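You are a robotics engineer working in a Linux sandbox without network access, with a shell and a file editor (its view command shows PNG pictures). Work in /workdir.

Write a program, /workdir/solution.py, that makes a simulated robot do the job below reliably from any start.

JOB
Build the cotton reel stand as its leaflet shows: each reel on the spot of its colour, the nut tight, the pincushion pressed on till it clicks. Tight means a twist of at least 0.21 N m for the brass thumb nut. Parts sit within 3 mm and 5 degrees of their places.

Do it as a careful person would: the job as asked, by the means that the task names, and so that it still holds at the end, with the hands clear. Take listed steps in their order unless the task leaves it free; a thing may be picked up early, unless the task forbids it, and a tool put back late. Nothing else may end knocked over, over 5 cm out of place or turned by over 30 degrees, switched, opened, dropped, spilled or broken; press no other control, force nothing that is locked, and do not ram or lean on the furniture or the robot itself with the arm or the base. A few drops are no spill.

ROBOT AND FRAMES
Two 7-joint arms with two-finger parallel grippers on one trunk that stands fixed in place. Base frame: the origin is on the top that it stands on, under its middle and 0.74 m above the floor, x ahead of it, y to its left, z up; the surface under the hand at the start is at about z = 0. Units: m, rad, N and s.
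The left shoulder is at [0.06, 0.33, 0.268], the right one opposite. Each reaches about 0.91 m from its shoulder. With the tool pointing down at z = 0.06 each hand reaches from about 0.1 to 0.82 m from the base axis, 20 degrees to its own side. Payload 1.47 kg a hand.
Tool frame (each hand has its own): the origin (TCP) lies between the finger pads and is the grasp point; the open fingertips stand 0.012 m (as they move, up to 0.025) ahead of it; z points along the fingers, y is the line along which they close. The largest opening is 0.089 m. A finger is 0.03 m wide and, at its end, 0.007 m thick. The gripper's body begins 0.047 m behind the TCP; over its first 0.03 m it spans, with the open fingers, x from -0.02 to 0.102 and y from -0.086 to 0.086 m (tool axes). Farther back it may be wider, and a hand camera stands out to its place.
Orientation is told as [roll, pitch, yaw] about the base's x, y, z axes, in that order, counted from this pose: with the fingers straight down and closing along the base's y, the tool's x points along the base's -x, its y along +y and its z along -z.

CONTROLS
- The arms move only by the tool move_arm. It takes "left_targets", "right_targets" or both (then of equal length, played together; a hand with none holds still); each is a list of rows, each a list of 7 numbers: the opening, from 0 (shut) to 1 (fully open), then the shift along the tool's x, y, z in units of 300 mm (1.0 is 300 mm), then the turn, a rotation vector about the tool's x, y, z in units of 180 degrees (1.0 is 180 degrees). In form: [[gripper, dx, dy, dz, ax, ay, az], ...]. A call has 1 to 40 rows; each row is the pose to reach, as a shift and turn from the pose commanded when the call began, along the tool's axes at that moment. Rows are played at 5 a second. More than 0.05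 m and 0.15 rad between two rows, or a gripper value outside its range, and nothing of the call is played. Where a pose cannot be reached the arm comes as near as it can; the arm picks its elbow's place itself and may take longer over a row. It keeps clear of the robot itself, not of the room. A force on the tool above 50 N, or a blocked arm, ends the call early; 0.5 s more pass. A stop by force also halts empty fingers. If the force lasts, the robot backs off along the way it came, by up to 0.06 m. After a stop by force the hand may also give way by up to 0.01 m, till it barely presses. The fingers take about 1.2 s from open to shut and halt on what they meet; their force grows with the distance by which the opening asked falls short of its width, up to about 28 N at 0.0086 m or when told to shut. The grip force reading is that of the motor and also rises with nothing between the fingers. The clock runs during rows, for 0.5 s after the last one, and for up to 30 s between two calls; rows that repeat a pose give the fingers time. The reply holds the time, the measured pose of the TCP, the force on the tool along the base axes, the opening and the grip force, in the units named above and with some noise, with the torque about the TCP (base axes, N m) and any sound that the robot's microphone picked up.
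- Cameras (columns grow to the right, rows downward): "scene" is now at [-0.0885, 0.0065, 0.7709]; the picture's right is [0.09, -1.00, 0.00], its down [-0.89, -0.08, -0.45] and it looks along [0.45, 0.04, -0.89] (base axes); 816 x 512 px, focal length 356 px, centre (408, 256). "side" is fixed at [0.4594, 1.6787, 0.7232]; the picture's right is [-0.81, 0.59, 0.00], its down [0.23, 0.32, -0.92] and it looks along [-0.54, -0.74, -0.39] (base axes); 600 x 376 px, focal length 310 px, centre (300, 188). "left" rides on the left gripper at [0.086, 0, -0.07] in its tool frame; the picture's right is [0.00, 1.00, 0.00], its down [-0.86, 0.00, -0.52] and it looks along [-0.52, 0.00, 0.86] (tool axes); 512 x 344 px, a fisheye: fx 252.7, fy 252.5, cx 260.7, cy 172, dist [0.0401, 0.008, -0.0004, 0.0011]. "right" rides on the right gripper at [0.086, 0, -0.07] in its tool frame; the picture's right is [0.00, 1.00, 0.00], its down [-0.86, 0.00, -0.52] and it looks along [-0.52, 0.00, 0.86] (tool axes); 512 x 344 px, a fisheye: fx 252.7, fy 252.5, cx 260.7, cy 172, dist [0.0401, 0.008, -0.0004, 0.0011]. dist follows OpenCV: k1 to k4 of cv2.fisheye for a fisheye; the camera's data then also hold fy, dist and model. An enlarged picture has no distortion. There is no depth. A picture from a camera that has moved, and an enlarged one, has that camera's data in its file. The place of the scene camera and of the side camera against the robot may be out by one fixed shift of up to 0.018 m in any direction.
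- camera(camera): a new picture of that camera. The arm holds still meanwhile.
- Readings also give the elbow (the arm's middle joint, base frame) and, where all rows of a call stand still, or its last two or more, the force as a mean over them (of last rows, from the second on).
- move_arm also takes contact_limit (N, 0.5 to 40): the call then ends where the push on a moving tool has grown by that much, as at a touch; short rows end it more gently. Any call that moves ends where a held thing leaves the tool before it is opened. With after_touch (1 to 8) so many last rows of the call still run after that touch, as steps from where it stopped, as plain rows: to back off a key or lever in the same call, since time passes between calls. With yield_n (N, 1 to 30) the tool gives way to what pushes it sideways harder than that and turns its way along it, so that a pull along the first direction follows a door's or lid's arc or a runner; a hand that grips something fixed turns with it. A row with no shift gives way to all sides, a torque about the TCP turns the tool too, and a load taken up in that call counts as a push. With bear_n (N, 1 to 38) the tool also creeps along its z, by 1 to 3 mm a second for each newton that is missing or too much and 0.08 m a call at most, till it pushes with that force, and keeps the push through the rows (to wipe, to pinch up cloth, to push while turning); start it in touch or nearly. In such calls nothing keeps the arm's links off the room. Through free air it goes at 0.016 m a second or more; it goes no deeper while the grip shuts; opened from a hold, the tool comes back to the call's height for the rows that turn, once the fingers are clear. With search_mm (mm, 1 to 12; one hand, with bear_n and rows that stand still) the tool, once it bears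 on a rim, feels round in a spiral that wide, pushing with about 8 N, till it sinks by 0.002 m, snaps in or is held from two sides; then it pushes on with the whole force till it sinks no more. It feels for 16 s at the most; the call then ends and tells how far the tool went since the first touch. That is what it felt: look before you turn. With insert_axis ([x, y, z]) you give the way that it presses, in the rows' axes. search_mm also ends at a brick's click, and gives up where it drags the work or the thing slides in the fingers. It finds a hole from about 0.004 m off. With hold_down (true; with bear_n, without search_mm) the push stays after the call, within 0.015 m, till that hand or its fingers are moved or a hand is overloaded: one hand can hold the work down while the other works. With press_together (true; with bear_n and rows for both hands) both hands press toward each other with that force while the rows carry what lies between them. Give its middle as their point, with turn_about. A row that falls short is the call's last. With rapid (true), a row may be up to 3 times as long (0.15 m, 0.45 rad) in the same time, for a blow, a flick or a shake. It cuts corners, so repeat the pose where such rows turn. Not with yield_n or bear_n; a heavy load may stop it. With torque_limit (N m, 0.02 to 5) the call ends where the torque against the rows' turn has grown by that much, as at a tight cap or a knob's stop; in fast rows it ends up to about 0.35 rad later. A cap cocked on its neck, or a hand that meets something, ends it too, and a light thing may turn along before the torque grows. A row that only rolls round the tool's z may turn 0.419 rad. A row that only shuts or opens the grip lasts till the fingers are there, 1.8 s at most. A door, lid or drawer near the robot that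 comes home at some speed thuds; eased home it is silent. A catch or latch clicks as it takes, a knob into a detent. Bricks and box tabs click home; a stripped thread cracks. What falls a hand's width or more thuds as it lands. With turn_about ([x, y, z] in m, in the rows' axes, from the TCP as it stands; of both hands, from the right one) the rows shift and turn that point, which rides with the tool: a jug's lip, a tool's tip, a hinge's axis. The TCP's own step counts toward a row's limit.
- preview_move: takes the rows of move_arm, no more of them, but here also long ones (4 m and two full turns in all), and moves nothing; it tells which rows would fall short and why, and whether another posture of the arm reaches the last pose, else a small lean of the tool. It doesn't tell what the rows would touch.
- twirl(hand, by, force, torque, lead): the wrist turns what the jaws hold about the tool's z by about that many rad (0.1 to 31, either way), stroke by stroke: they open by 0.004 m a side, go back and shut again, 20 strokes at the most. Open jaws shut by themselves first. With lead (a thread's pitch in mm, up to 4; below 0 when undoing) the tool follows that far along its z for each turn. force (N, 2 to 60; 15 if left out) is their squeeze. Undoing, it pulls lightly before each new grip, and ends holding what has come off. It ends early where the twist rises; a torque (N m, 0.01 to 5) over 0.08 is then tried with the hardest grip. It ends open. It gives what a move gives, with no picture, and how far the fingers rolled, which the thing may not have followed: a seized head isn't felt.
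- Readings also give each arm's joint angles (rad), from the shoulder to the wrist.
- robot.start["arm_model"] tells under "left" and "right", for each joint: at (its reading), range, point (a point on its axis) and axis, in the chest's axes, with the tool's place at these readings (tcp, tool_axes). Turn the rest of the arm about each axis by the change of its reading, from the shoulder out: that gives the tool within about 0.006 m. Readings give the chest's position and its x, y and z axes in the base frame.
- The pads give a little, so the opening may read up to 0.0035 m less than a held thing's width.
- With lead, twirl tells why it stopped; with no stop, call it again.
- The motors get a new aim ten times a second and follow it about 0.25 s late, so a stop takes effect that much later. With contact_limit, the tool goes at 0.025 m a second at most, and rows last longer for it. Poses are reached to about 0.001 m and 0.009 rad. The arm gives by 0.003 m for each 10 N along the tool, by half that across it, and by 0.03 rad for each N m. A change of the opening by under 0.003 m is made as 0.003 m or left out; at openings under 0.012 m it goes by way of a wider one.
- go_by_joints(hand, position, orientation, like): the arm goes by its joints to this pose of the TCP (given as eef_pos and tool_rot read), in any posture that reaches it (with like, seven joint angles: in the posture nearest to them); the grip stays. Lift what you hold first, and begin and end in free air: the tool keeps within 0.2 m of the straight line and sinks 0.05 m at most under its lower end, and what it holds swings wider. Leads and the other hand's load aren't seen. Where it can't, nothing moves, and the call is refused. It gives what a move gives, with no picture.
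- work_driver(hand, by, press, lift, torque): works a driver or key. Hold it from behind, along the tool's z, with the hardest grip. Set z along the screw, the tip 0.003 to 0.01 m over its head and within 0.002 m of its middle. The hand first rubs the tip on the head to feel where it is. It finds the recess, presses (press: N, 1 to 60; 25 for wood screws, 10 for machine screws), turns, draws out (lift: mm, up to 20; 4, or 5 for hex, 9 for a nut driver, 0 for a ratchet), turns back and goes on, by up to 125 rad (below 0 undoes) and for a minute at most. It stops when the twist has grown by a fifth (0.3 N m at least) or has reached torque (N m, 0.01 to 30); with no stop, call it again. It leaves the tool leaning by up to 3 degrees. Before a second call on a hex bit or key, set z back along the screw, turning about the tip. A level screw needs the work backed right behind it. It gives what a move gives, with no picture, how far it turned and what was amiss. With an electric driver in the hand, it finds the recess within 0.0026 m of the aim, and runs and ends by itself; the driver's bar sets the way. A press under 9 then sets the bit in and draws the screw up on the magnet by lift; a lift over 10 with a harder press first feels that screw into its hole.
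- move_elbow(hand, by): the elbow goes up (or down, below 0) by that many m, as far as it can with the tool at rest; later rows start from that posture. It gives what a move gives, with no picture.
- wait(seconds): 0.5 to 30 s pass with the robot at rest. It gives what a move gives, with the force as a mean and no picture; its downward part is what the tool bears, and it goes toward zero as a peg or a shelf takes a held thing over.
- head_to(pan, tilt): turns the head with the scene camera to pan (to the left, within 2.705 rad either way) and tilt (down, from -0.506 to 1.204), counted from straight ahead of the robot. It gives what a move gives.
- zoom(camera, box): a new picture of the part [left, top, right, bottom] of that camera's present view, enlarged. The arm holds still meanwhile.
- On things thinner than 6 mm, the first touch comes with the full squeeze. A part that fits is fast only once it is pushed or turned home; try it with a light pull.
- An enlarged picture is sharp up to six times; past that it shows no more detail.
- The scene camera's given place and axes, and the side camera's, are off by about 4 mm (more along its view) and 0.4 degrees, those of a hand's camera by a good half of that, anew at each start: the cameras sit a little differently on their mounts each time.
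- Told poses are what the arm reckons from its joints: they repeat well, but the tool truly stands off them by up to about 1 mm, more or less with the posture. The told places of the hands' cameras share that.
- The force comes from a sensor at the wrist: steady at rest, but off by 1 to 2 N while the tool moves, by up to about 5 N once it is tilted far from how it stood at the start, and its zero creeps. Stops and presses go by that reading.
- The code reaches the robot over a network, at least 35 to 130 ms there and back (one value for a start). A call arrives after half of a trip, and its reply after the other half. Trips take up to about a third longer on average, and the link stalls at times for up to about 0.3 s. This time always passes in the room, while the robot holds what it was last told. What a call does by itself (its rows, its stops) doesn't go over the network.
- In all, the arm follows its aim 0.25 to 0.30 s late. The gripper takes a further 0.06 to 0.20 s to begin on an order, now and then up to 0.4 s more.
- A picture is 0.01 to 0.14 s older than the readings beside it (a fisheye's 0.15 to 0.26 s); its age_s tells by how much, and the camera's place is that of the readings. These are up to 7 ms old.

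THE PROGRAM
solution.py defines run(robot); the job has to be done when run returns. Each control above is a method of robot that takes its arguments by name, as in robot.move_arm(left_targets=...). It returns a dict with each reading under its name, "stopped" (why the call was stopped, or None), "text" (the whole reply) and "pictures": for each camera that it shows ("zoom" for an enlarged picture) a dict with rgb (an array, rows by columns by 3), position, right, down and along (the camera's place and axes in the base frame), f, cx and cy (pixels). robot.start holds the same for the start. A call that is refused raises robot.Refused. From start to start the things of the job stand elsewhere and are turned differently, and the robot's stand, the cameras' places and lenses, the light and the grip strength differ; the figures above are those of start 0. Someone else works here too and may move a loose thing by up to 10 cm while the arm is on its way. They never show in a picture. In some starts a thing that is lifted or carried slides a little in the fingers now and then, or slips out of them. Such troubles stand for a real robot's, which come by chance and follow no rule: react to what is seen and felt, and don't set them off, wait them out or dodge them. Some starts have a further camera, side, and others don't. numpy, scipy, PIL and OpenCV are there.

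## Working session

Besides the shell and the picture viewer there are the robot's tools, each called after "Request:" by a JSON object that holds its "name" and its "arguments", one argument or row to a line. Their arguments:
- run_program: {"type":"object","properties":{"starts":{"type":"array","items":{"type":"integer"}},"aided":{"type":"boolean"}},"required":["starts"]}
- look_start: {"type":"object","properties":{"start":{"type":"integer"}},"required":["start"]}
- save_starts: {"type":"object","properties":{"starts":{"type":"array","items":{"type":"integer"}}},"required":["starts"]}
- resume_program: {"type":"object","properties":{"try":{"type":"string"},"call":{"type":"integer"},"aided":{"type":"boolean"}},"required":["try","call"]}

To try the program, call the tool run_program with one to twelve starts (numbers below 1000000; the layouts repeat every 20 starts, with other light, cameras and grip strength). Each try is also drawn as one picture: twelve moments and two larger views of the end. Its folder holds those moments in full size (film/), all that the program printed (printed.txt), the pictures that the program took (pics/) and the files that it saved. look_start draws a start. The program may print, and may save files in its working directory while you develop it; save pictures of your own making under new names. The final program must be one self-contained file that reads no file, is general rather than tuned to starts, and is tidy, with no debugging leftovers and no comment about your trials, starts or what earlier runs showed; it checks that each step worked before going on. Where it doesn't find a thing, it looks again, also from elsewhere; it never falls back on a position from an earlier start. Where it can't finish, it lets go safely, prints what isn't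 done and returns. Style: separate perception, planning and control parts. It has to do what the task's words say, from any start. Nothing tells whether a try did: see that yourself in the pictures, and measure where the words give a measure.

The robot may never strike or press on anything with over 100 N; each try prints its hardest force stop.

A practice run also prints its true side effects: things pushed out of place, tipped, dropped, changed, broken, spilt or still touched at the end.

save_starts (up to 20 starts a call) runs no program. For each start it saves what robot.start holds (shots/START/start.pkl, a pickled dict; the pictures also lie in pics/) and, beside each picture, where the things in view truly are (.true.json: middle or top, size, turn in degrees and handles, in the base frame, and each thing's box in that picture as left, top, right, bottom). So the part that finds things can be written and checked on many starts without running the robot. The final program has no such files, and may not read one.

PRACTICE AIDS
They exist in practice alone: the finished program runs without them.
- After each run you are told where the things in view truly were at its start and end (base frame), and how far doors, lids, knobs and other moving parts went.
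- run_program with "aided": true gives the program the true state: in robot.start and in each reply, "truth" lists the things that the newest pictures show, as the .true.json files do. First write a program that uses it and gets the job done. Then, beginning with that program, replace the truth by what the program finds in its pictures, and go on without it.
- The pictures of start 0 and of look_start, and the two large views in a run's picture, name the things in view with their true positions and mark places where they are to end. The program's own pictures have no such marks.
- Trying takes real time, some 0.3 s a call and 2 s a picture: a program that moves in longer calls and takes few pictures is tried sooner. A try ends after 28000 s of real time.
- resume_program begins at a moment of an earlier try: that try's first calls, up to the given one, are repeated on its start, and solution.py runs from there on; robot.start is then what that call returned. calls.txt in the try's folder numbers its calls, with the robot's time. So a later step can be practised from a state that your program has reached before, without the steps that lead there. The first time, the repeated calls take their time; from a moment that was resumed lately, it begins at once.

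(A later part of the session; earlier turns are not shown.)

```bash
cd /workdir; cat src/00_head.py src/10_perception.py
```

```text
"""Builds the cotton reel stand in the order of its leaflet.

The column goes on the rod, the six large reels on their spots, then the upper tier, the three
small reels, the thumb nut and the pincushion. The file has five parts: the kit's description,
perception, planning, control, and the job that ties them together. Units are m, rad and N.
"""
import copy
import itertools
import re
from dataclasses import dataclass, replace
from functools import lru_cache, partial
from typing import NamedTuple

import cv2
import numpy as np
from scipy.optimize import least_squares
from scipy.spatial.distance import cdist
from scipy.spatial.transform import Rotation

# ======================================================================================
# The kit and the hand
# ======================================================================================

UP = np.array([0.0, 0.0, 1.0])


def turn(vector):
    """The rotation matrix of a rotation vector."""
    return cv2.Rodrigues(np.asarray(vector, float))[0]


def rotation_vector(matrix):
    return Rotation.from_matrix(matrix).as_rotvec()


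def wrap(angle):
    return (angle + np.pi) % (2 * np.pi) - np.pi


def heading(angle):
    """The level unit vector at this angle from the base's x."""
    return np.array([np.cos(angle), np.sin(angle), 0.0])


RING = np.array([heading(a) for a in np.arange(48) * np.pi / 24])
FLATS = 0.001                                   # a part on its side lies this much lower


def ball(centre, radius):
    """Six points that span a ball."""
    return centre + radius * np.vstack([np.eye(3), -np.eye(3)])


class Solid(NamedTuple):
    """A cone frustum, or a flat disc, parallel to the axis of its part."""
    material: str
    r0: float
    z0: float
    r1: float
    z1: float
    x: float = 0.0
    y: float = 0.0

    def placed(self, frame):
        """The solid of an upright part that stands at this frame."""
        x, y, rise = frame.point([self.x, self.y, 0.0])
        return self._replace(z0=self.z0 + rise, z1=self.z1 + rise, x=x, y=y)


@dataclass(frozen=True, eq=False)
class Shape:
    """A part, with its origin in the middle of its foot and z along its bore."""
    name: str
    solids: tuple
    radius: float
    height: float
    grip_width: float = 0.0
    grip_height: float = 0.0                    # where the finger pads take it
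    reversible: bool = True                     # both ends are alike
    pins: tuple = ()                            # (colour, x, y, z) of each spot with its pin
    leans: tuple = (np.pi / 2,)                 # how it may come to rest after a fall


@dataclass(frozen=True)
class Frame:
    """A place with its axes, which are the columns of a matrix."""
    origin: np.ndarray
    axes: np.ndarray

    def point(self, local):
        return self.origin + np.asarray(local) @ self.axes.T

    def carry(self, inner):
        """A frame or body that is given in this frame, as it lies outside of it."""
        return replace(inner, origin=self.point(inner.origin), axes=self.axes @ inner.axes)

    def inverse(self):
        return Frame(-self.origin @ self.axes, self.axes.T)

    def shifted(self, shift):
        return replace(self, origin=self.origin + shift)

    def at_height(self, z):
        return self.shifted(UP * (z - self.origin[2]))

    def turned(self, rotation, pivot):
        return replace(self, origin=pivot + rotation @ (self.origin - pivot),
                       axes=rotation @ self.axes)

    def gap_to(self, other):
        """The distance and the angle between two frames."""
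        return (np.linalg.norm(other.origin - self.origin),
                np.linalg.norm(rotation_vector(self.axes.T @ other.axes)))

    def is_near(self, other, distance=0.008, angle=0.12):
        return bool(np.all(np.less(self.gap_to(other), (distance, angle))))

    @property
    def yaw(self):
        return np.arctan2(-self.axes[0, 1], self.axes[1, 1])


@dataclass(frozen=True)
class Body(Frame):
    """A part at a place."""
    shape: Shape

    @property
    def middle(self):
        return self.point(UP * self.shape.height / 2)

    @property
    def upright(self):
        return self.axes[2, 2] > 0.95

    @property
    def bottom(self):
        """The z of its lowest point."""
        rise, spread = self.axes[2, 2], np.hypot(*self.axes[:2, 2])
        return self.origin[2] + min(0.0, *(z * rise - (r - FLATS) * spread
                                           for s in self.shape.solids
                                           for r, z in ((s.r0, s.z0), (s.r1, s.z1))))

    def resting_on(self, level):
        return self.shifted(UP * (level - self.bottom))

    def facing(self, eye):
        """The same body; of two like ends, the one towards the eye is its top."""
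        if self.shape.reversible and (eye - self.middle) @ self.axes[:, 2] < 0:
            return self.turned(turn(self.axes[:, 0] * np.pi), self.middle)
        return self

    def rim_points(self):
        """Points round its foot, its middle and its top."""
        return self.point(np.vstack([RING[::3] * self.shape.radius + UP * z
                                     for z in np.linspace(0, self.shape.height, 3)]))

    def posts(self):
        """Upright cylinders (x, y, radius, top) that hold it."""
        shape = self.shape
        if not self.upright:
            top = self.rim_points()[:, 2].max()
            return [(*self.point(UP * z)[:2], shape.radius, top)
                    for z in np.linspace(0, shape.height, 5)]
        solids = [s for s in shape.solids if s.z1 > s.z0] if shape.pins else [
            Solid("", shape.radius, 0.0, shape.radius, shape.height)]
        return [(*self.point([s.x, s.y, 0.0])[:2], max(s.r0, s.r1), self.origin[2] + s.z1)
                for s in solids]

    def pin(self, colour):
        """The foot of the pin on the spot of this colour."""
        return next(self.point([x, y, z]) for name, x, y, z in self.shape.pins if name == colour)


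def post_distances(posts, points, radii=0.0):
    """For each post, how near the nearest of the spheres is."""
    beside = np.hypot(points[:, :1] - posts[:, 0], points[:, 1:2] - posts[:, 1]) - posts[:, 2]
    above = points[:, 2:] - posts[:, 3]
    outside = np.where((beside > 0) & (above > 0), np.hypot(beside, above),
                       np.maximum(beside, above))
    return (outside - np.reshape(radii, (-1, 1))).min(0)


def _disc(material, radius, z, x=0.0, y=0.0):
    return Solid(material, radius, z, radius, z, x, y)


def _turned(material, *profile):
    return tuple(Solid(material, *a, *b) for a, b in zip(profile, profile[1:]))


def _reel(name, colour, radius, height, label):
    flange, thread = 0.0033, radius - 0.0014
    solids = (_turned("wood", (radius, 0.0008), (radius, flange))
              + _turned(colour, (thread, flange), (thread, height - flange))
              + _turned("wood", (radius, height - flange), (radius, height - 0.0008))
              + (_disc(colour, label, height), _disc("wood", 0.0049, height),
                 _disc("bore", 0.0036, height)))
    return Shape(name, solids, radius, height, 2 * radius, 0.55 * height)


def _spots(colours, first, ring, radius, z, tip):
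    """Coloured spots in a ring, each with a pin: their solids and their places."""
    angles = first + 2 * np.pi * np.arange(len(colours)) / len(colours)
    pins = tuple((c, ring * np.cos(a), ring * np.sin(a), z) for c, a in zip(colours, angles))
    solids = tuple(_disc(c, radius, z, x, y) for c, x, y, _ in pins)
    return solids + tuple(Solid("steel", 0.003, z, 0.003, tip, x, y) for _, x, y, _ in pins), pins


LARGE_COLOURS = ("red", "orange", "yellow", "green", "blue", "purple")
SMALL_COLOURS = ("white", "black", "pink")
BASE_TOP, BASE_PIN_TIP, ROD_TIP = 0.026, 0.060, 0.179
TIER_TOP, TIER_PIN_TIP = 0.008, 0.030
THREAD_PITCH_MM, THREAD_START = 1.25, 0.1575   # the nut slides freely down to its thread
CUSHION_SOCKET = 0.010

_base_spots, _base_pins = _spots(LARGE_COLOURS, 0.0, 0.064, 0.0192, BASE_TOP, BASE_PIN_TIP)
_tier_spots, _tier_pins = _spots(SMALL_COLOURS, np.pi / 6, 0.0372, 0.0155, TIER_TOP, TIER_PIN_TIP)

BASE = Shape("base", _turned("wood", (0.088, 0.003), (0.088, 0.021), (0.084, BASE_TOP))
             + _base_spots + _turned("steel", (0.004, BASE_TOP), (0.004, ROD_TIP)),
             0.088, BASE_TOP, reversible=False, pins=_base_pins, leans=())
COLUMN = Shape("column", _turned("wood", (0.013, 0.001), (0.013, 0.079))
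               + (_disc("bore", 0.0043, 0.08),), 0.013, 0.08, 0.026, 0.071)
TIER = Shape("upper tier", _turned("wood", (0.054, 0.0008), (0.054, 0.0072)) + _tier_spots
             + _turned("wood", (0.0115, TIER_TOP), (0.0115, 0.044))
             + (_disc("bore", 0.0043, 0.044),), 0.054, 0.044, 0.023, 0.037, False, _tier_pins, ())
NUT = Shape("thumb nut", _turned("brass", (0.009, 0.0), (0.009, 0.004))
            + _turned("brass", (0.0146, 0.004), (0.0146, 0.014))
            + (_disc("thread", 0.0043, 0.0), _disc("thread", 0.0043, 0.014)),
            0.015, 0.014, 0.030, 0.014, False, leans=(np.pi / 2, np.pi))
CUSHION = Shape("pincushion", _turned("wood", (0.0204, 0.0), (0.0204, 0.0117))
                + _turned("velvet", (0.0208, 0.0117), (0.0238, 0.0184), (0.0226, 0.0288),
                          (0.0122, 0.0372)), 0.024, 0.038, 0.048, 0.016, False, leans=(1.85, np.pi))
LARGE_REELS = {c: _reel(f"{c} reel", c, 0.016, 0.045, 0.0129) for c in LARGE_COLOURS}
SMALL_REELS = {c: _reel(f"small {c} reel", c, 0.013, 0.032, 0.010) for c in SMALL_COLOURS}
LOOSE_PARTS = (COLUMN, *LARGE_REELS.values(), TIER, *SMALL_REELS.values(), NUT, CUSHION)
ON_THE_ROD = {COLUMN: BASE_TOP, TIER: BASE_TOP + COLUMN.height,
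              NUT: BASE_TOP + COLUMN.height + TIER.height, CUSHION: ROD_TIP - CUSHION_SOCKET}
SPOT_COLOUR = {shape: colour for colour, shape in (LARGE_REELS | SMALL_REELS).items()}
HOST = {shape: BASE if step <= LOOSE_PARTS.index(TIER) else TIER
        for step, shape in enumerate(LOOSE_PARTS)}


def seat_on(host, shape):
    """A part at its place on the base or the tier."""
    if shape in ON_THE_ROD:
        return Body(host.at_height(ON_THE_ROD[shape]).origin, host.axes, shape)
    return Body(host.pin(SPOT_COLOUR[shape]), host.axes, shape)


LEAFLET_WIDTH, LEAFLET_HEIGHT, LEAFLET_LEAN = 0.425, 0.265, 0.155


def leaflet_distances(foot, points):
    """How far points are from a leaflet and the room behind it, by the middle of its foot."""
    x, y, z = np.moveaxis(points - foot, -1, 0)
    before = (z * LEAFLET_LEAN - x * LEAFLET_HEIGHT) / np.hypot(LEAFLET_LEAN, LEAFLET_HEIGHT)
    return np.max([before, abs(y) - LEAFLET_WIDTH / 2, z - LEAFLET_HEIGHT], axis=0)


TOOL_DOWN = np.diag([-1.0, 1.0, -1.0])
FULL_OPENING = 0.0888
FINGER_TIP = 0.0235                             # ahead of the TCP
PAD = np.array([0.0, 0.0, 0.012])               # the point of the pads that is put on a part
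HAND_CAMERA = Frame(np.array([0.0857, 0.0, -0.070]),
                    turn([0.0, -0.5437, 0.0]) @ turn(UP * np.pi / 2))


def finger_boxes(opening):
    """Fingers and their links as (low corner, high corner) in the tool's frame."""
    half = opening / 2
    one = (((-0.015, half, 0.005), (0.015, half + 0.007, FINGER_TIP)),
           ((-0.008, half, 0.005), (0.008, half + 0.015, 0.015)),
           ((-0.016, half, -0.016), (0.016, half + 0.015, 0.005)),
           ((-0.015, half - 0.002, -0.047), (0.015, half + 0.022, -0.016)),
           ((-0.007, half + 0.015, -0.075), (0.007, min(half + 0.051, 0.087), -0.032)))
    other = tuple(((x0, -y1, z0), (x1, -y0, z1)) for (x0, y0, z0), (x1, y1, z1) in one)
    return one + other


HAND_BOXES = (((-0.025, -0.052, -0.085), (0.025, 0.052, -0.047)),       # housing
              ((-0.032, -0.050, -0.120), (0.032, 0.050, -0.085)),
              ((-0.038, -0.046, -0.150), (0.038, 0.046, -0.120)),
              ((-0.057, -0.017, -0.126), (-0.030, 0.017, -0.080)),      # block on its back
              ((0.035, -0.006, -0.130), (0.080, 0.006, -0.090)),        # camera stalk
              ((0.074, -0.018, -0.102), (0.110, 0.018, -0.064)))        # camera


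# ======================================================================================
# Perception
# ======================================================================================

# Each paint's usual colour; only its chromaticity is used.
PAINTS = {
    "wood": (197, 151, 104), "red": (187, 62, 56), "orange": (218, 112, 51),
    "yellow": (204, 166, 49), "green": (70, 128, 71), "blue": (66, 95, 159),
    "purple": (114, 70, 135), "pink": (210, 132, 140), "white": (204, 194, 175),
    "brass": (130, 93, 23), "velvet": (169, 61, 62),
}
TABLE_PAINT = np.array([118.0, 133.0, 137.0])
SUNLIGHT = np.array([1.07, 1.0, 0.88])          # how a patch of sun tints a colour
SHEEN = np.array([0.62, 1.0, 1.0])              # velvet looks greyer at its outline
DARK_MATERIALS = ("black", "bore")
MATERIALS = ("unknown", "hidden", "steel", "thread", *DARK_MATERIALS, *PAINTS)
UNKNOWN, HIDDEN, STEEL, THREAD = range(4)
MOUNT_SPREADS = np.array([0.0015, 0.0015, 0.0025, 0.003, 0.003, 0.003])


def chromaticity(rgb):
    """Two colour coordinates that do not change with brightness."""
    rgb = np.asarray(rgb, np.float32) + 2
    opponents = np.float32([[0.707, 0.408], [-0.707, 0.408], [0.0, -0.816]])
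    return rgb @ opponents / rgb.sum(-1, keepdims=True)


def paint_likeness(chroma, material):
    """From 0 to 1, how near chromaticities are to that of a paint, in shade or in sun."""
    light = SHEEN if material == "velvet" else SUNLIGHT
    paint, tinted = chromaticity([PAINTS[material], light * PAINTS[material]])
    strength = np.linalg.norm(paint)
    x, y = paint / strength
    scale = np.float32([[x, -y], [y, x]]) / np.float32([0.03 + 0.1 * strength,
                                                        0.02 + 0.02 * strength])
    offset, tint = (chroma - paint) @ scale, (tinted - paint) @ scale
    offset -= np.clip(offset @ tint / (tint @ tint), 0, 1)[..., None] * tint
    return 1 / (1 + ((offset ** 2).sum(-1) / 3) ** 2)


def white_balance(rgb):
    """Gains that take out the tint of the lamps and the camera, told by the shaded table."""
    pixels = cv2.blur(np.float32(rgb), (5, 5))[::4, ::4].reshape(-1, 3)
    gains = np.log(TABLE_PAINT / (pixels[pixels[:, 1] > 45] + 1))
    gains -= gains[:, 1:2]
    gains = gains[np.linalg.norm(gains, axis=1) < 0.36]
    coolest_first = gains[np.argsort(gains[:, 2] - gains[:, 0])]
    return np.float32(np.exp(np.median(coolest_first[:len(gains) // 5], axis=0)))


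@dataclass(frozen=True)
class Camera:
    """A pinhole camera; its axes are the picture's right, its down and the line of sight."""
    position: np.ndarray
    axes: np.ndarray
    focal: float
    centre: np.ndarray
    size: tuple

    def project(self, points):
        local = (points - self.position) @ self.axes
        return local[..., :2] / np.maximum(local[..., 2:], 0.005) * self.focal + self.centre

    def on_level(self, pixel, height):
        """Where a pixel's ray meets the level plane at this height, or None."""
< truncated lines 355-538 >
...ch):
    """The score and the place of the pose that the picture shows best within reach of a pixel."""
    camera, best = view.camera.shrunk(factor), Sighting(None, 0.0)
    for pose in poses:
        anchor = camera.on_level(pixel, pose.middle[2])
        if anchor is None or not (-0.15 < anchor[0] < 0.9 and abs(anchor[1]) < 1.0):
            break
        scores = resemblance(view, pose.shifted(anchor - pose.middle), factor, reach)
        _, score, _, peak = cv2.minMaxLoc(scores)
        middle = camera.on_level(np.add(pixel, peak) - reach, pose.middle[2])
        if score > best.score and middle is not None:
            best = Sighting(pose.shifted(middle - pose.middle), score)
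    return best


def candidates(view, poses, count=4):
    """The likeliest places of a part. poses lists the ways in which it may rest."""
    shape = poses[0].shape
    ahead = view.camera.on_level(np.divide(view.camera.size, 2), 0.0)
    pixel = view.camera.pixel_size(ahead) if ahead is not None else 0.001
    factor = max(1, round(max(shape.radius / 16, 0.0011) / pixel))
    camera, reach = view.camera.shrunk(factor), 24
    materials = {solid.material for solid in shape.solids} & {*PAINTS, "black"}
    if shape is CUSHION:
        materials.remove("wood")                # it is hidden from above
    paints = [view.likeness(material, factor) > 0.5 for material in materials]
    found = []
    for cell in itertools.product(*(range(reach, s + reach, 2 * reach) for s in camera.size)):
        near = np.s_[max(cell[1] - 2 * reach, 0):cell[1] + 2 * reach,
                     max(cell[0] - 2 * reach, 0):cell[0] + 2 * reach]
        if sum(np.count_nonzero(paint[near]) < 6 for paint in paints) <= len(paints) // 3:
            found.append(best_match(view, poses, cell, factor, reach))
    best = []
    for body, score in sorted(found, key=lambda sighting: -sighting.score):
        if score > 0.3 and len(best) < count and all(
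                np.linalg.norm(body.middle - other.middle) > shape.radius for other in best):
            centred = best_match(view, poses, camera.project(body.middle), factor, reach // 3)
            best.append(centred.body or body)
    return best


# ---- Measuring a part by its edges ---------------------------------------------------

class Edges(NamedTuple):
    """Points on a part's rims, with where the picture shows each of them."""
    local: np.ndarray
    pixels: np.ndarray
    normals: np.ndarray
    weights: np.ndarray

    def misses(self, camera, body):
        return ((camera.project(body.point(self.local)) - self.pixels) * self.normals).sum(1)


def side_lines(solid, eye):
    """Points on the two lines in which an eye, given in the part's frame, sees its sides."""
    bearing = np.arctan2(eye[1], eye[0])
    aside = np.arccos(min(solid.r0 / (np.hypot(*eye[:2]) + 1e-9), 1.0))
    return [solid.r0 * heading(bearing + way * aside) + UP * z
            for way in (-1, 1) for z in np.arange(solid.z0 + 0.002, solid.z1 - 0.001, 0.002)]


def visible_rims(view, body, in_front):
    """The rim points at which the material changes: place, pixel, normal and both materials.

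    The base's own rim is rounded and is left out. The sides of a lying part count as rims.
    """
    solids = [s for s in body.shape.solids if s.material != "steel" and s.r0 < BASE.radius]
    rims = {(s.x, s.y, r, z): circle(s, r, z) for s in solids
            for r, z in ((s.r0, s.z0), (s.r1, s.z1))
            if not any(lid.z0 == z < lid.z1 and lid.r0 > r and s.z0 < z for lid in solids)}
    sides = [point for s in solids if s.r0 == s.r1 and not body.upright
             for point in side_lines(s, body.inverse().point(view.camera.position))]
    local = np.vstack([*rims.values(), *sides])
    tangents = np.vstack([np.cross(UP, RING)] * len(rims) + [UP] * len(sides))
    camera = view.camera
    pixels = camera.project(body.point(local))
    normals = (camera.project(body.point(local + 1e-4 * tangents)) - pixels)[:, ::-1] * [1, -1]
    normals /= np.linalg.norm(normals, axis=1, keepdims=True) + 1e-12
    labels = render(camera, body, in_front, view.finger_corners())
    at = np.round([pixels - 1.6 * normals, pixels + 1.6 * normals]).astype(int)
    at = np.clip(at, 0, np.subtract(camera.size, 1))
    before, after = both = labels[at[..., 1], at[..., 0]]
    keep = (before != after) & camera.inside(pixels, 4) & ~np.isin(both, (HIDDEN, STEEL)).any(0)
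    return local[keep], pixels[keep], normals[keep], before[keep], after[keep]


def measure_edges(view, body, reach, in_front=()):
    """Looks up to reach metres across each rim for a step between the expected materials."""
    local, pixels, normals, before, after = visible_rims(view, body, in_front)
    if len(local) < 12:
        return None
    span = int(np.clip(reach / view.camera.pixel_size(body.middle), 2, 60))
    offsets = np.arange(-span - 2.5, span + 2.6, 0.5)
    lines = pixels[:, None] + offsets[:, None] * normals[:, None]
    colours = sample(view.log, lines)
    step = colours[:, 6:-4] - colours[:, 4:-6]
    contrast = np.linalg.norm(step - 0.6 * step.mean(2, keepdims=True), axis=2)
    strength = np.sqrt(contrast)
    for materials, shifted in ((before, lines[:, :-10]), (after, lines[:, 10:])):
        for material in np.unique(materials[materials > THREAD]):
            rows = materials == material
            strength[rows] *= 0.2 + 0.8 * sample(view.likeness(MATERIALS[material]), shifted[rows])
    peaks = (contrast[:, 1:-1] >= contrast[:, :-2]) & (contrast[:, 1:-1] >= contrast[:, 2:])
    strength = strength[:, 1:-1] * peaks
    rows, best = np.arange(len(local)), strength.argmax(1)
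    a, b, c = (contrast[rows, best + k] for k in range(3))
    offset = offsets[best + 6] + 0.25 * np.clip((a - c) / np.minimum(a - 2 * b + c, -1e-6), -1, 1)
    weights = np.clip((strength[rows, best] - 0.08) / 0.15, 0, 1)
    return Edges(local, pixels + offset[:, None] * normals, normals, weights)


def nearest_last(view, bodies):
    """The bodies in the order in which they cover one another."""
    return sorted(bodies, key=lambda body: (round(body.origin[2], 3),
                                            -np.linalg.norm(body.origin - view.camera.position)))


def measure_together(view, body, riders, reach, in_front):
    """The edges of a body and of the parts that stand on it, which are given in its frame."""
    bodies = [body] + nearest_last(view, map(body.carry, riders))
    found = []
    for k, part in enumerate(b.facing(view.camera.position) for b in bodies):
        edges = measure_edges(view, part, reach, [*bodies[k + 1:], *in_front])
        if edges is not None:
            found.append(edges._replace(local=body.inverse().point(part.point(edges.local))))
    return Edges(*map(np.concatenate, zip(*found))) if found else None


class Fit(NamedTuple):
    body: Body
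    support: float                              # the share of its rims that the picture shows
    edges: Edges = None


def edge_support(view, body, edges):
    tolerance = max(1.2, 0.0005 / view.camera.pixel_size(body.middle))
    return float(np.mean(edges.weights * (abs(edges.misses(view.camera, body)) < tolerance)))


def fit_edges(view, place, spreads, reaches, in_front=(), riders=()):
    """Fits place(values) -> body to the picture; spreads are the values' likely sizes."""
    spreads = np.asarray(spreads, float)
    values = np.zeros(len(spreads))
    for reach in reaches:
        body = place(values * spreads)
        edges = measure_together(view, body, riders, reach, in_front)
        if edges is None:
            return Fit(body, 0.0)

        def residuals(v):
            return np.append(edges.weights * edges.misses(view.camera, place(v * spreads)), v)

        scale = max(0.5, 0.2 * reach / view.camera.pixel_size(body.middle))
        values = least_squares(residuals, values, loss="cauchy", f_scale=scale, max_nfev=15).x
    body = place(values * spreads)
    return Fit(body, edge_support(view, body, edges), edges)


def fit_resting(view, body, in_front=(), riders=(), reach=0.004, loose_height=False):
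    """Measures a part that rests at a known height: its x, y and turn about the vertical."""
    def place(values):
        shift = [values[0], values[1], values[3] if loose_height else 0.0]
        return body.turned(turn(UP * values[2]), body.middle).shifted(shift)

    turnable = bool(body.shape.pins) or abs(body.axes[2, 2]) < 0.95
    spreads = [0.02, 0.02, 0.5 if turnable else 0.0] + [0.005] * loose_height
    reaches = [reach] + [r for r in (0.006, 0.0024, 0.0012, 0.0008) if r < reach]
    return fit_edges(view, place, spreads, reaches, in_front, riders)


def fit_on_pin(view, body, in_front):
    """Measures a part on its pin, on which it may stand higher or lower than expected."""
    def place(values):
        return body.turned(turn(UP * values[3]), body.origin).shifted(values[:3])

    spreads = [0.0003, 0.0003, 0.01, 0.3 * bool(body.shape.pins)]
    return fit_edges(view, place, spreads, (0.004, 0.0025, 0.0012, 0.0008), in_front)


def fit_any_twist(fit, body):
    """The best of fit(body); the tier is tried turned further and further till it fits well."""
    best = fit(body)
    for twist in np.outer(np.arange(0.15, np.pi, 0.15), (1, -1)).flat:
        if body.shape is not TIER or best.support > 0.6:
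            break
        best = max(best, fit(body.turned(turn(UP * twist), body.origin)), key=lambda f: f.support)
    return best


def calibrate(views, fits):
    """The error of a hand camera's mount, from fits of the base in views from several sides.

    Returns the error, the base's place, and the largest mean miss in any view, in metres.
    """
    first = fits[0].body.at_height(0.0)

    def place(values):
        return first.turned(turn(UP * values[8]), first.origin).shifted([*values[6:8], 0.0])

    def misses(values):
        base = place(values)
        return [fit.edges.weights * fit.edges.misses(view.told.corrected(values[:6]), base)
                * view.camera.pixel_size(base.origin) for view, fit in zip(views, fits)]

    def residuals(values):
        return np.concatenate([*misses(values), 0.001 * values[:6] / MOUNT_SPREADS]) / 0.0003

    values = least_squares(residuals, np.zeros(9), loss="soft_l1", x_scale=0.003).x
    return values[:6], place(values), max(abs(m).mean() for m in misses(values))


def fit_held(view, held):
    """Measures a part that may have slid in the fingers; the fit is in the robot's frame."""
    def placer(start):
        def place(values):
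            twist = turn([0.0, values[3], 0.0]) @ turn(start.axes[:, 2] * values[4])
            return view.tool.carry(start.turned(twist, PAD).shifted(values[:3]))
        return place

    spreads = [0.003, 0.001, 0.003, 0.05, 0.1 * bool(held.shape.pins)]
    down = -view.tool.axes[2]
    return max((fit_edges(view, placer(held.shifted(down * slide)), spreads,
                          (0.003, 0.002, 0.0012, 0.0008)) for slide in (0.0, 0.005, 0.01, 0.015)),
               key=lambda fit: fit.support)


def resting_poses(shape, level=0.0, lean=0.0):
    """The part on a level, with its axis leaning so far, turned in each way that shows."""
    body = Body(np.zeros(3), turn([0.0, lean, 0.0]), shape).resting_on(level)
    turns = 1 if lean % np.pi == 0 and not shape.pins else 12 if shape.reversible else 24
    return [body.turned(turn(UP * k * np.pi / 12), body.middle) for k in range(turns)]


def judge(view, fit, in_front=(), alone=True):
    """A score from 0 to 1 for a fit, by its colours and its edges."""
    colours = float(resemblance(view, fit.body, in_front=in_front, alone=alone)[0, 0])
    return Sighting(fit.body, colours ** 0.7 * fit.support ** 0.3)


def sightings(view, poses):
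    """The places at which the picture seems to show a part."""
    shape = poses[0].shape
    reach = max(0.004, shape.radius / 7, 0.0 if poses[0].upright else shape.height / 8)
    return [judge(view, fit_resting(view, body, reach=reach)) for body in candidates(view, poses)]


# ---- The room ------------------------------------------------------------------------

FAR_LEFT = 0.8                                  # the y beyond which the table is of no concern


def edge_score(view, image, inner, outer, step):
    """For each row of point pairs, the share in which the image is higher at the inner point."""
    pixels = [view.camera.project(points) for points in (inner, outer)]
    seen = view.camera.inside(pixels[0]) & view.camera.inside(pixels[1])
    rise = sample(image, pixels[0]) - sample(image, pixels[1])
    return (np.clip(rise / step, -1, 1) * seen).mean(-1)


def blueness(view):
    return cv2.GaussianBlur(view.log[..., 2] - view.log[..., 0], (0, 0), 0.8)


def find_wall(view, outward, along):
    """How far off, in this direction, the blue table ends at a wall; None if it isn't seen."""
    distances = np.arange(0.45, 1.0, 0.004)
    line = distances[:, None, None] * outward + along
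    scores = edge_score(view, blueness(view), line - 0.012 * outward, line + 0.012 * outward, 0.2)
    scores = np.convolve(scores, np.ones(5) / 5, "same")
    strong = np.flatnonzero(scores > max(0.1, 0.45 * scores.max()))
    if not len(strong):
        return None
    last = strong[strong > strong[-1] - 8]
    return float(distances[last[scores[last].argmax()]])


def find_walls(view):
    """The x of the wall ahead and the y of the wall to the right."""
    x, y = np.eye(3)[:2]
    right = find_wall(view, -y, np.linspace(-0.05, 0.7, 100)[:, None] * x)
    if right is None:
        return None
    ahead = find_wall(view, x, (np.linspace(0.0, 1.3, 130)[:, None] - right) * y)
    return None if ahead is None else (ahead, -right)


def leaflet_points(across, up):
    """Points on a leaflet whose foot's middle is at the origin; up runs from 0 to 1."""
    across, up = np.broadcast_arrays(across, up)
    return np.stack([up * LEAFLET_LEAN, across, up * LEAFLET_HEIGHT], -1)


def find_leaflets(view):
    """The middle of the foot of each leaflet that leans on the table."""
    half, gap = LEAFLET_WIDTH / 2, 0.01
    across, up = np.linspace(-half + gap, half - gap, 16), np.linspace(0.05, 0.95, 12)
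    inner, outer = (np.vstack([leaflet_points(across, d / 0.3), leaflet_points(across, 1 - d / 0.3),
                               leaflet_points(half - d, up), leaflet_points(d - half, up)])
                    for d in (gap, -gap))
    feet = np.array([(x, y, 0.0) for x in np.arange(0.3, 0.7, 0.005)
                     for y in np.arange(-0.7, 1.1, 0.006)])
    red = cv2.dilate(view.log[..., 0], np.ones((2, 2), np.uint8))
    scores = np.concatenate([edge_score(view, red, some + inner, some + outer, 0.2)
                             for some in np.array_split(feet[:, None], 20)])
    result = []
    while scores.max() > 0.4:
        result.append(feet[scores.argmax()])
        scores[abs(feet[:, 1] - result[-1][1]) < LEAFLET_WIDTH] = 0
    return result
```

```bash
cd /workdir; cat src/20_planning.py
```

```text
# ======================================================================================
# Planning
# ======================================================================================

ROW_SHIFT, ROW_TURN = 0.042, 0.14               # the most that one row moves the tool
TOUCH_MARGIN = 0.0025                           # kept from things beside a grasp
SWING_MARGIN = 0.02                             # kept from things while travelling
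FIXTURE_MARGIN = 4 * TOUCH_MARGIN               # kept from the walls and the robot itself
SWING_FLOOR = 0.095                             # long ways stay above all loose parts
FINGER_CLEARANCE = 0.008                        # on each side of a part that is to be taken
RELEASE_CLEARANCE = 0.004
PAD_REACH = 0.009                               # how far off their middle the pads may grip
LEAST_BITE = 0.008                              # how far the fingertips pass a part's top
LOOK_RISE = 0.09                                # above a grasp, the hand looks at the part
HOVER_GAP = 0.018                               # between a held part and the tip of its pin
SET_GAP = 0.001                                 # a part is let go this high above its seat
ELBOW_RANGE = (0.75, 3.02)                      # neither stretched out nor folded up
FOREARM_RANGE = (-1.35, 1.35)                   # beyond it, the wrist may flip over
LEAST_BEND = 0.15                               # of the wrist, for the same reason
MOST_SWIVEL = 0.45                              # of the third joint
WRIST = np.array([0.0, 0.0, -0.247])            # in the tool's frame
YAWS = np.arange(24) * np.pi / 12


# ---- The arm's kinematics ------------------------------------------------------------

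class Posture(NamedTuple):
    joints: np.ndarray
    tool: Frame
    points: np.ndarray                          # a point on each joint's axis
    axes: np.ndarray

    def links(self):
        """Spheres (x, y, z, radius) that hold the arm from above its shoulder to the hand."""
        (_, shoulder, upper, elbow, _, wrist, flange), axes = self.points, self.axes
        forearm = wrist + axes[4] * ((elbow - wrist) @ axes[4])
        spheres = [(shoulder + 0.65 * (upper - shoulder), 0.06), (upper, 0.06),
                   (elbow + 0.055 * axes[3], 0.06), (elbow - 0.055 * axes[3], 0.06),
                   (wrist + 0.04 * axes[5], 0.05), (wrist - 0.04 * axes[5], 0.05), (flange, 0.04)]
        spheres += [(forearm + t * (wrist - forearm), 0.055) for t in (0.3, 0.45, 0.6, 0.8)]
        spheres += [(forearm + 0.27 * (wrist - forearm) + side * axes[3], 0.05)
                    for side in (-0.065, 0.065)]
        spheres += [(self.tool.point([0, 0, z]), 0.044) for z in (-0.19, -0.225, -0.26)]
        return np.array([[*centre, radius] for centre, radius in spheres])

    def outline(self):
        """Spheres that hold the whole arm with its shoulder and its hand."""
        shoulder, across = self.points[1], self.axes[1]
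        spheres = [(shoulder + t * across + rise * (self.points[2] - shoulder), 0.065)
                   for t in (-0.07, 0.0, 0.07) for rise in (0.0, 0.35)]
        spheres += [(self.tool.point(local), radius) for local, radius in (
            ((0, 0, -0.11), 0.065), ((0.09, 0, -0.085), 0.04),
            ((0, 0.045, -0.045), 0.05), ((0, -0.045, -0.045), 0.05), ((0, 0, -0.01), 0.05))]
        return np.vstack([self.links(), [[*centre, radius] for centre, radius in spheres]])


class Chain:
    """The joints of one arm."""

    def __init__(self, model, chest):
        self.rest = np.array(model["at"])
        self.low, self.high = np.transpose(model["range"]) + [[0.05], [-0.05]]
        self.low[3], self.high[3] = ELBOW_RANGE
        self.low[4], self.high[4] = FOREARM_RANGE
        self.low[5] = LEAST_BEND
        self.points = np.add(model["point"], chest)
        self.axes = model["axis"] / np.linalg.norm(model["axis"], axis=1, keepdims=True)
        self.tool = Frame(np.add(model["tcp"], chest), np.transpose(model["tool_axes"]))
        self.shoulder = self.points[1]

    def posture(self, joints):
        rotation, shift = np.eye(3), np.zeros(3)
        points, axes = np.empty((7, 3)), np.empty((7, 3))
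        for k, angle in enumerate(joints - self.rest):
            points[k], axes[k] = rotation @ self.points[k] + shift, rotation @ self.axes[k]
            rotation = rotation @ turn(self.axes[k] * angle)
            shift = points[k] - rotation @ self.points[k]
        return Posture(joints, Frame(shift, rotation).carry(self.tool), points, axes)

    def follow(self, posture, pose, swivel=None):
        """The posture that the least joint motion gives for a pose nearby, or None.

        This is how the arm itself follows rows. A swivel fixes the third joint.
        """
        before = posture.joints
        for _ in range(3):
            tool = posture.tool
            jacobian = np.vstack([np.cross(posture.axes, tool.origin - posture.points).T,
                                  posture.axes.T, np.eye(7)[2] * (swivel is not None)])
            error = np.concatenate([pose.origin - tool.origin,
                                    rotation_vector(pose.axes @ tool.axes.T),
                                    [(swivel or 0.0) - posture.joints[2]]])
            step = np.linalg.solve(jacobian.T @ jacobian + 1e-6 * np.eye(7), jacobian.T @ error)
            posture = self.posture(posture.joints + step)
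        joints = posture.joints
        within = np.all((joints >= np.minimum(self.low, before - 0.01))
                        & (joints <= np.maximum(self.high, before + 0.01)))
        smooth = abs(joints - before).max() < 0.6
        reached = np.linalg.norm(posture.tool.origin - pose.origin) < 0.001
        return posture if within and smooth and reached else None

    def bearing(self, point):
        return np.arctan2(*(point - self.shoulder)[1::-1])

    def reach(self, point):
        return np.linalg.norm((point - self.shoulder)[..., :2], axis=-1)


# ---- Obstacles -----------------------------------------------------------------------

def surface_points(boxes, spacing):
    points = []
    for low, high in boxes:
        lines = [np.linspace(a, b, 1 + int(np.ceil((b - a) / spacing))) for a, b in zip(low, high)]
        grid = np.stack(np.meshgrid(*lines), -1).reshape(-1, 3)
        on_face = np.isclose(grid[:, :2], low[:2]) | np.isclose(grid[:, :2], high[:2])
        points.append(grid[on_face.any(1) | np.isclose(grid[:, 2], high[2])])
    return np.vstack(points)


@lru_cache(maxsize=None)
def hand_points(opening, spacing):
    return surface_points(HAND_BOXES + finger_boxes(opening), spacing)


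@dataclass(frozen=True)
class Obstacles:
    """What one arm has to keep clear of."""
    things: np.ndarray                          # posts round the parts
    clutter: np.ndarray                         # posts round whatever else lies on the table
    leaflets: list
    walls: tuple
    robot_posts: np.ndarray
    other_arm: np.ndarray                       # spheres
    refused: tuple = ()                         # poses that the robot would not go to

    @classmethod
    def of(cls, world, chain, other_arm, without=None, refused=()):
        things = [post for shape, body in world.parts.items() if shape is not without
                  for post in body.posts()]
        robot_posts = [(0, 0, 0.055, 0.06), (0, 0, 0.04, 0.9)] + [
            (*shoulder[:2], *size) for shoulder in (chain.shoulder, other_arm.points[1])
            for size in ((0.062, 0.03), (0.052, 0.32))]
        return cls(np.reshape(things, (-1, 4)), world.clutter, world.leaflets, world.walls,
                   np.array(robot_posts), other_arm.outline(), tuple(refused))

    def with_body(self, body):
        return replace(self, things=np.vstack([self.things, body.posts()]))

    def on_table(self, points, radii=0.0, horizon=0.03):
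        """The distance to each thing on the table that is within the horizon."""
        far = horizon + np.max(radii)
        low, high = points.min(0) - far, points.max(0) + far
        result = [[horizon], [(leaflet_distances(foot, points) - radii).min() - 0.01
                              for foot in self.leaflets]]
        for posts in (self.things, self.clutter):
            near = posts[np.all((posts[:, :2] + posts[:, 2:3] > low[:2])
                                & (posts[:, :2] - posts[:, 2:3] < high[:2]), axis=1)
                         & (posts[:, 3] > low[2])]
            if len(near):
                lower = points[:, 2] <= max(near[:, 3].max() + far, points[:, 2].min())
                distances = post_distances(near, points[lower],
                                           np.broadcast_to(radii, lower.shape)[lower])
                result.append(distances if posts is self.things else [distances.min()])
        return np.concatenate(result)

    def to_fixtures(self, points, radii=0.0):
        """The distance to the walls and the robot, less what is uncertain about each."""
        ahead, right = self.walls
        to_walls = np.minimum(ahead - points[:, 0], points[:, 1] - right) - 0.017
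        to_arm = (cdist(points, self.other_arm[:, :3]) - self.other_arm[:, 3]).min(1) - 0.02
        return min((np.minimum(to_walls, to_arm) - radii).min(),
                   post_distances(self.robot_posts, points, radii).min() + 0.001)


# ---- Ways from pose to pose ----------------------------------------------------------

def line(start, goal, step=ROW_SHIFT):
    """The poses on the straight way to the goal, without the start."""
    distance, angle = start.gap_to(goal)
    count = max(1, int(np.ceil(max(distance / step, angle / ROW_TURN))))
    spin = rotation_vector(start.axes.T @ goal.axes)
    return [Frame(start.origin + t * (goal.origin - start.origin), start.axes @ turn(t * spin))
            for t in np.arange(1, count + 1) / count]


def tool_pose(pad_point, yaw, tilt=0.0, pad=PAD):
    """The tool with its pads at a point. A tilt above 0 lowers the camera's side."""
    axes = turn(UP * yaw) @ TOOL_DOWN @ turn([0.0, -tilt, 0.0])
    return Frame(pad_point - axes @ pad, axes)


class Target(NamedTuple):
    """A pose for the tool, to be reached straight down from this far above it."""
    pose: Frame
    cost: float = 0.0
    rise: float = 0.0


class Way(NamedTuple):
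    """Travel to a pose above the target; from there the hand can go straight down to it."""
    steps: list
    above: Frame
    target: Frame
    posture: Posture                            # above the target
    cost: float
    opening: float                              # that there is room for


class Planner:
    """Finds ways for one arm, with its fingers at some opening and perhaps a part in them."""

    def __init__(self, chain, obstacles, opening, held=None):
        self.chain, self.obstacles, self.opening = chain, obstacles, opening
        self.fine, self.coarse = (hand_points(round(opening, 3), s) for s in (0.007, 0.016))
        self.load = held.rim_points() if held else np.empty((0, 3))

    def crowding(self, pose, margin=TOUCH_MARGIN):
        """How tight a pose is for the hand: 0 in the open, infinite where it would touch."""
        points = pose.point(self.coarse)
        if points[:, 2].min() < 0.0005 or self.obstacles.to_fixtures(points) < 4 * margin:
            return np.inf
        distances = self.obstacles.on_table(pose.point(self.fine))
        if distances.min() < margin:
            return np.inf
        return float((np.clip(1 - distances / 0.025, 0, 1) ** 3).sum())

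    def trace(self, posture, poses, swivel=np.inf):
        """The steps along the poses and the last posture, or None if the arm can't or mustn't.

        A step is a pose, or a posture that brings back an elbow which has drifted aside by
        more than the swivel.
        """
        least, steps = min(FIXTURE_MARGIN, self.room_left(posture) - 0.002), []
        for pose in poses:
            posture = self.chain.follow(posture, pose)
            if posture is None or self.room_left(posture) < least:
                return None
            steps.append(pose)
            level = self.level_elbow(posture) if abs(posture.joints[2]) > swivel else None
            if level:
                posture = level
                steps.append(level)
        return steps, posture

    def room_left(self, posture):
        spheres = posture.links()
        centres, radii = spheres[:, :3], spheres[:, 3]
        return min(self.obstacles.to_fixtures(centres, radii),
                   self.obstacles.to_fixtures(posture.tool.point(self.coarse)),
                   self.obstacles.on_table(centres, radii).min(), (centres[:, 2] - radii).min())

    def level_elbow(self, posture):
        """The posture for the same pose with the arm in one upright plane, or None."""
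        points = posture.tool.point(np.vstack([self.coarse, self.load]))
        if min(points[:, 2].min(), self.obstacles.on_table(points).min()) < 0.029:
            return None
        for swivel in np.linspace(posture.joints[2], 0.0, 9)[1:]:
            posture = self.chain.follow(posture, posture.tool, swivel)
            if posture is None or self.room_left(posture) < FIXTURE_MARGIN:
                return None
        return posture

    def yaw_change(self, posture, goal):
        """The turn about the vertical, to the goal's yaw, that keeps the wrist within range."""
        start, end = (self.chain.bearing(pose.point(WRIST)) for pose in (posture.tool, goal))
        changes = wrap(goal.yaw - posture.tool.yaw) + np.array([0, 2, -2]) * np.pi
        rolls = posture.joints[6] + np.sign(posture.axes[6, 2]) * (changes - end + start)
        best = abs(rolls).argmin()
        return changes[best], rolls[best]

    def swing(self, start, goal, yaw_change):
        """Closely spaced poses that take the wrist round the shoulder; every third is a row."""
        chain = self.chain
        ends = np.array([(chain.bearing(p), chain.reach(p), p[2])
                         for p in (start.point(WRIST), goal.point(WRIST))])
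        lean = rotation_vector((turn(UP * yaw_change) @ start.axes).T @ goal.axes)

        def pose_at(t):
            bearing, reach, z = ends[0] + t * (ends[1] - ends[0])
            wrist = chain.shoulder * [1, 1, 0] + reach * heading(bearing) + UP * z
            axes = turn(UP * t * yaw_change) @ start.axes @ turn(t * lean)
            return Frame(wrist - axes @ WRIST, axes)

        tenths = [pose_at(t).gap_to(pose_at(t + 0.1)) for t in (0.0, 0.45, 0.9)]
        rows = int(10 * np.max(np.divide(tenths, (ROW_SHIFT, ROW_TURN)))) + 1
        return [pose_at(t) for t in np.linspace(0, 1, 3 * rows + 1)]

    def crossings(self, start, goal, yaw_change):
        """Yields ways up, across and down again that clear the table's things, the lowest first."""
        travel = np.linalg.norm((goal.origin - start.origin)[:2]) + 0.1 * abs(yaw_change)
        margin = min(SWING_MARGIN, TOUCH_MARGIN + 0.3 * travel)
        floor = SWING_FLOOR if travel > 0.05 else 0.0
        cloud = np.vstack([self.coarse, self.load])

        def is_free(pose):
            points = pose.point(cloud)
            return points[:, 2].min() > floor and self.obstacles.on_table(points).min() > margin

        lowest = min(start.origin[2], goal.origin[2])
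        for height in np.arange(lowest, max(lowest, 0.42) + 0.01, 0.025):
            first, last = (p.at_height(max(p.origin[2], height)) for p in (start, goal))
            if not (is_free(first) and is_free(last)):
                continue
            across = self.swing(first, last, yaw_change)
            if all(map(is_free, across)):
                before = line(start, first) + [first] if height > start.origin[2] else []
                after = [last] + line(last, goal) if height > goal.origin[2] else []
                yield before + across[3::3] + after

    def route(self, posture, start, goal):
        """The steps and the last posture of a way to the goal that the arm can take, or None."""
        yaw_change, _ = self.yaw_change(posture, goal)
        for poses in itertools.islice(self.crossings(start, goal, yaw_change), 2):
            traced = self.trace(posture, poses, MOST_SWIVEL)
            if traced:
                return traced
        return None

    def ways(self, posture, start, targets, most=40):
        """Yields ways to the targets, from the best on."""
        ranked = []
        for pose, cost, rise in targets:
            yaw_change, roll = self.yaw_change(posture, pose)
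            cost += 0.03 * abs(yaw_change) + 0.5 * max(0.0, abs(roll) - 2.5)
            if self.within_reach(pose) and not any(map(pose.is_near, self.obstacles.refused)):
                ranked.append((cost + self.crowding(pose), len(ranked), pose, rise))
        for cost, _, pose, rise in sorted(ranked)[:most]:
            above = pose.shifted(UP * rise)
            route = self.route(posture, start, above) if cost < np.inf else None
            if route and self.trace(route[1], line(above, pose)):
                yield Way(route[0], above, pose, route[1], cost, self.opening)

    def within_reach(self, pose):
        """A quick test by the distance of the wrist from the shoulder."""
        to_wrist = pose.point(WRIST) - self.chain.shoulder
        along = to_wrist @ pose.axes[:, 2]
        beside = np.sqrt(max(to_wrist @ to_wrist - along ** 2, 0.0)) - 0.076
        return 0.145 < np.hypot(along, beside) < 0.635


# ---- Where to put the hand -----------------------------------------------------------

def grasp_pose(body, point, yaw, tilt, offset=None):
    """The tool with its pads at a point of a resting part, or as near as the fingertips allow.

    The offset is the part's x between the pads; without one, it is near their lower edge.
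    """
    pad = PAD + [offset or np.clip(0.016 * np.sin(tilt), -0.008, 0.008), 0.0, 0.0]
    tips = 0.015 * abs(np.sin(tilt)) - pad[0] * np.sin(tilt) + (FINGER_TIP - pad[2]) * np.cos(tilt)
    return tool_pose(point + UP * max(body.bottom + tips + 0.003 - point[2], 0.0), yaw, tilt, pad)


def grasps(body):
    """Groups of like tool poses that take a resting part, from the best group on.

    Leaning and offset grasps reach parts close to other things. A part that lies on its side is
    best taken near one end and at a slant, so that a quarter turn of the hand stands it up. Where
    its sides are hemmed in, it is taken by its ends, or askew.
    """
    shape, axis = body.shape, body.axes[:, 2]
    tilts = (0.0, -0.3, 0.3, -0.6, 0.58, -0.9)
    styles = [(tilt, None) for tilt in tilts] + [(0.0, -PAD_REACH)]
    styles += [(tilt, PAD_REACH if tilt <= 0 else -PAD_REACH) for tilt in tilts]
    if abs(axis[2]) > 0.95:
        point, top = body.point(UP * shape.grip_height), body.middle + UP * shape.height / 2
        groups = [[grasp_pose(body, point, yaw, *style) for yaw in YAWS] for style in styles]
        return [g for g in groups if g[0].inverse().point(top)[2] < FINGER_TIP - LEAST_BITE]
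    yaw, to_end = np.arctan2(axis[1], axis[0]), axis * max(shape.height / 2 - 0.008, 0.0)
    by_sides = [[grasp_pose(body, body.middle - end * np.sign(tilt) * to_end,
                            yaw + np.pi * (end < 0), tilt) for end in (1, -1)]
                for tilt in (0.6, -1.05, 0.35, 0.0, -0.3, -0.6)]
    skews = [(0.5, 1.5), (1 / 6, 5 / 6, 7 / 6, 11 / 6), (1 / 3, 2 / 3, 4 / 3, 5 / 3)]
    return by_sides + [[grasp_pose(body, body.middle, yaw + skew * np.pi, *style) for skew in some]
                       for style in styles for some in skews]


def is_square(held):
    """Whether the fingers are on the round sides of a part that is given in the tool's frame."""
    return abs(held.axes[1, 2]) < 0.2


def gripped_width(held):
    """How far apart the fingers stand on a part that is given in the tool's frame."""
    shape, skew = held.shape, abs(held.axes[1, 2])
    if is_square(held):
        return shape.grip_width
    return shape.height * skew + shape.grip_width * np.sqrt(max(1 - skew ** 2, 0.0))


def open_width(held, clearance):
    return min(gripped_width(held) + 2 * clearance, FULL_OPENING)


def in_hand(tool, body):
    """The body in the tool's frame; of two like ends, the one nearer the hand is its top."""
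    held = tool.inverse().carry(body)
    return held.facing(held.middle - UP)


def setting(held, foot, yaw, lean=0.0):
    """The tool's pose, at this yaw, that has the held part on a point, upright or leaning."""
    axis = TOOL_DOWN @ held.axes[:, 2]
    hinge = np.cross(axis, UP) + [0.0, 1e-9, 0.0]
    excess = np.arctan2(np.linalg.norm(hinge), axis[2]) - lean
    axes = turn(UP * yaw) @ turn(hinge / np.linalg.norm(hinge) * excess) @ TOOL_DOWN
    return Frame(foot - axes @ held.origin, axes)


def seating(held, seat, yaw):
    """The tool's pose that puts the held part on its seat; the tier decides the yaw itself."""
    pose = setting(held, seat.origin, yaw)
    if held.shape.pins:
        pose = pose.turned(turn(UP * (seat.yaw - pose.carry(held).yaw)), seat.origin)
    return pose


def entry_height(shape):
    """The z at which a part's foot meets the tip of its pin."""
    if shape in ON_THE_ROD:
        return ROD_TIP
    return BASE_PIN_TIP if HOST[shape] is BASE else ON_THE_ROD[TIER] + TIER_PIN_TIP


def landing_height(shape):
    """The z down to which a part's foot slides on its pin."""
    if shape in ON_THE_ROD:
        return THREAD_START if shape is NUT else ON_THE_ROD[shape]
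    return BASE_TOP if HOST[shape] is BASE else ON_THE_ROD[TIER] + TIER_TOP


def seatings(held, seat):
    """Targets at which the held part is let go on its pin.

    The column, whose rod meets the palm, and a reel held at a slant slide the last of the way.
    """
    shape, floor = held.shape, landing_height(held.shape)
    slide = 0.03 if shape is COLUMN else 0.012 if shape in SPOT_COLOUR else 0.002
    gaps = np.arange(SET_GAP, slide, 0.005)
    return [Target(seating(held, seat.at_height(floor + gap), yaw), 60 * gap,
                   entry_height(shape) + HOVER_GAP - floor - gap)
            for yaw in YAWS[:1 if shape.pins else None] for gap in gaps if is_square(held)]


def free_spots(shape, world, obstacles, chains):
    """The best places at which to put a part down, with their costs: open, in both arms' reach."""
    spots = np.array([(x, y, 0.0) for x in np.arange(0.14, 0.6, 0.02)
                      for y in np.arange(-0.3, 0.31, 0.02)])
    reaches = np.array([chain.reach(spots) for chain in chains])
    strain = np.clip(np.maximum(0.25 - reaches, reaches - 0.52), 0, None).sum(0)
    room = np.array([min(obstacles.on_table(spot[None], horizon=0.12).min(),
                         obstacles.to_fixtures(spot[None]),
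                         post_distances(world.clutter, spot[None]).min(initial=1.0) - 0.1)
                     for spot in spots]) - max(shape.radius, shape.height / 2)
    costs = np.where(room > 0.02, 1 + 20 * strain - 10 * np.minimum(room, 0.07), np.inf)
    best = []
    for k in np.argsort(costs):
        if len(best) < 6 and all(np.linalg.norm(spots[k] - spot) > 0.035 for spot, _ in best):
            best.append((spots[k], costs[k]))
    return best


def set_downs(held, spots, lean=0.0):
    """Targets at which the held part is let go on a free spot.

    Where it is laid on its side, the fingertips may stand out below it by a little.
    """
    if not (lean or is_square(held)):
        return []
    targets = []
    for (spot, cost), yaw in itertools.product(spots, YAWS[::2]):
        pose = setting(held, spot, yaw, lean)
        body = pose.carry(held)
        tips = pose.point([[x, 0.0, FINGER_TIP] for x in (-0.015, 0.015)])[:, 2].min()
        lowest = min(body.bottom, max(tips, body.bottom - 0.012)) if lean else body.bottom
        shift = (spot - body.middle) * [1, 1, 0] + UP * (SET_GAP - lowest)
        targets.append(Target(pose.shifted(shift), cost, LOOK_RISE))
    return targets


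def way_to_fetch(chain, obstacles, posture, body, group, clearance, destinations):
    """The way to the best of some grasps from which the arm can go on to destinations(held)."""
    held = in_hand(group[0], body)
    if not destinations(held):
        return None
    at_grasp = obstacles.with_body(body) if body.upright else obstacles
    fetcher = Planner(chain, at_grasp, open_width(held, clearance))
    ways = fetcher.ways(posture, posture.tool, [Target(pose, 0.0, LOOK_RISE) for pose in group])
    for way in itertools.islice(ways, 12 if body.shape.pins else 2):
        held = in_hand(way.target, body)
        carrier = Planner(chain, obstacles, open_width(held, RELEASE_CLEARANCE), held)
        for onward in carrier.ways(way.posture, way.above, destinations(held), most=12):
            farthest = max(chain.reach(w.target.origin) for w in (way, onward))
            return way._replace(cost=way.cost + onward.cost + 2 * farthest)
    return None


def viewpoints(point, yaws, height, behind, cost=0.0):
    """Targets from which the camera sees a point that is this far ahead of the fingers."""
    return [Target(tool_pose(point * [1, 1, 0] + UP * height - behind * heading(yaw), yaw), cost)
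            for yaw in yaws]


def inspection_viewpoints(seat, third):
    """Targets that see a part on the stand at a slant, from one of three sides."""
    yaws, top = YAWS[8 * third:8 * third + 8:2], seat.origin[2] + seat.shape.height
    return (viewpoints(seat.origin, yaws, top + 0.05, 0.11)
            + viewpoints(seat.origin, yaws, 0.26, 0.05, 1.0))


def calibration_viewpoints(chain, base, quarter):
    """Targets that see the base from one of four sides, from two heights in turn."""
    yaws = chain.bearing(base.origin) + (quarter + 0.5) * np.pi / 2 + np.array([0.0, -0.3, 0.3])
    return (viewpoints(base.origin, yaws, 0.13, 0.11) * (quarter % 2)
            + viewpoints(base.origin, yaws, 0.23, 0.0, 1.0)
            + viewpoints(base.origin, yaws, 0.23, 0.08, 1.0))


def search_points(world, near):
    """Points all over the table, from those closest to any of the given places on."""
    points = [np.array([x, y, 0.0]) for x in (0.1, 0.32, 0.54)
              for y in np.arange(0.5, world.walls[1], -0.2)]
    return sorted(points, key=lambda point: cdist([point], near).min())


def rest_poses(chain, outward, height):
    """High targets near the shoulder, turned out by about this angle."""
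    side = np.sign(chain.shoulder[1])
    return [Target(tool_pose(chain.shoulder * [1, 1, 0] + 0.27 * heading(side * (outward - less))
                             + UP * height, yaw), less)
            for less in (0.0, 0.2, 0.4, 0.6) for yaw in YAWS[::2]]
```

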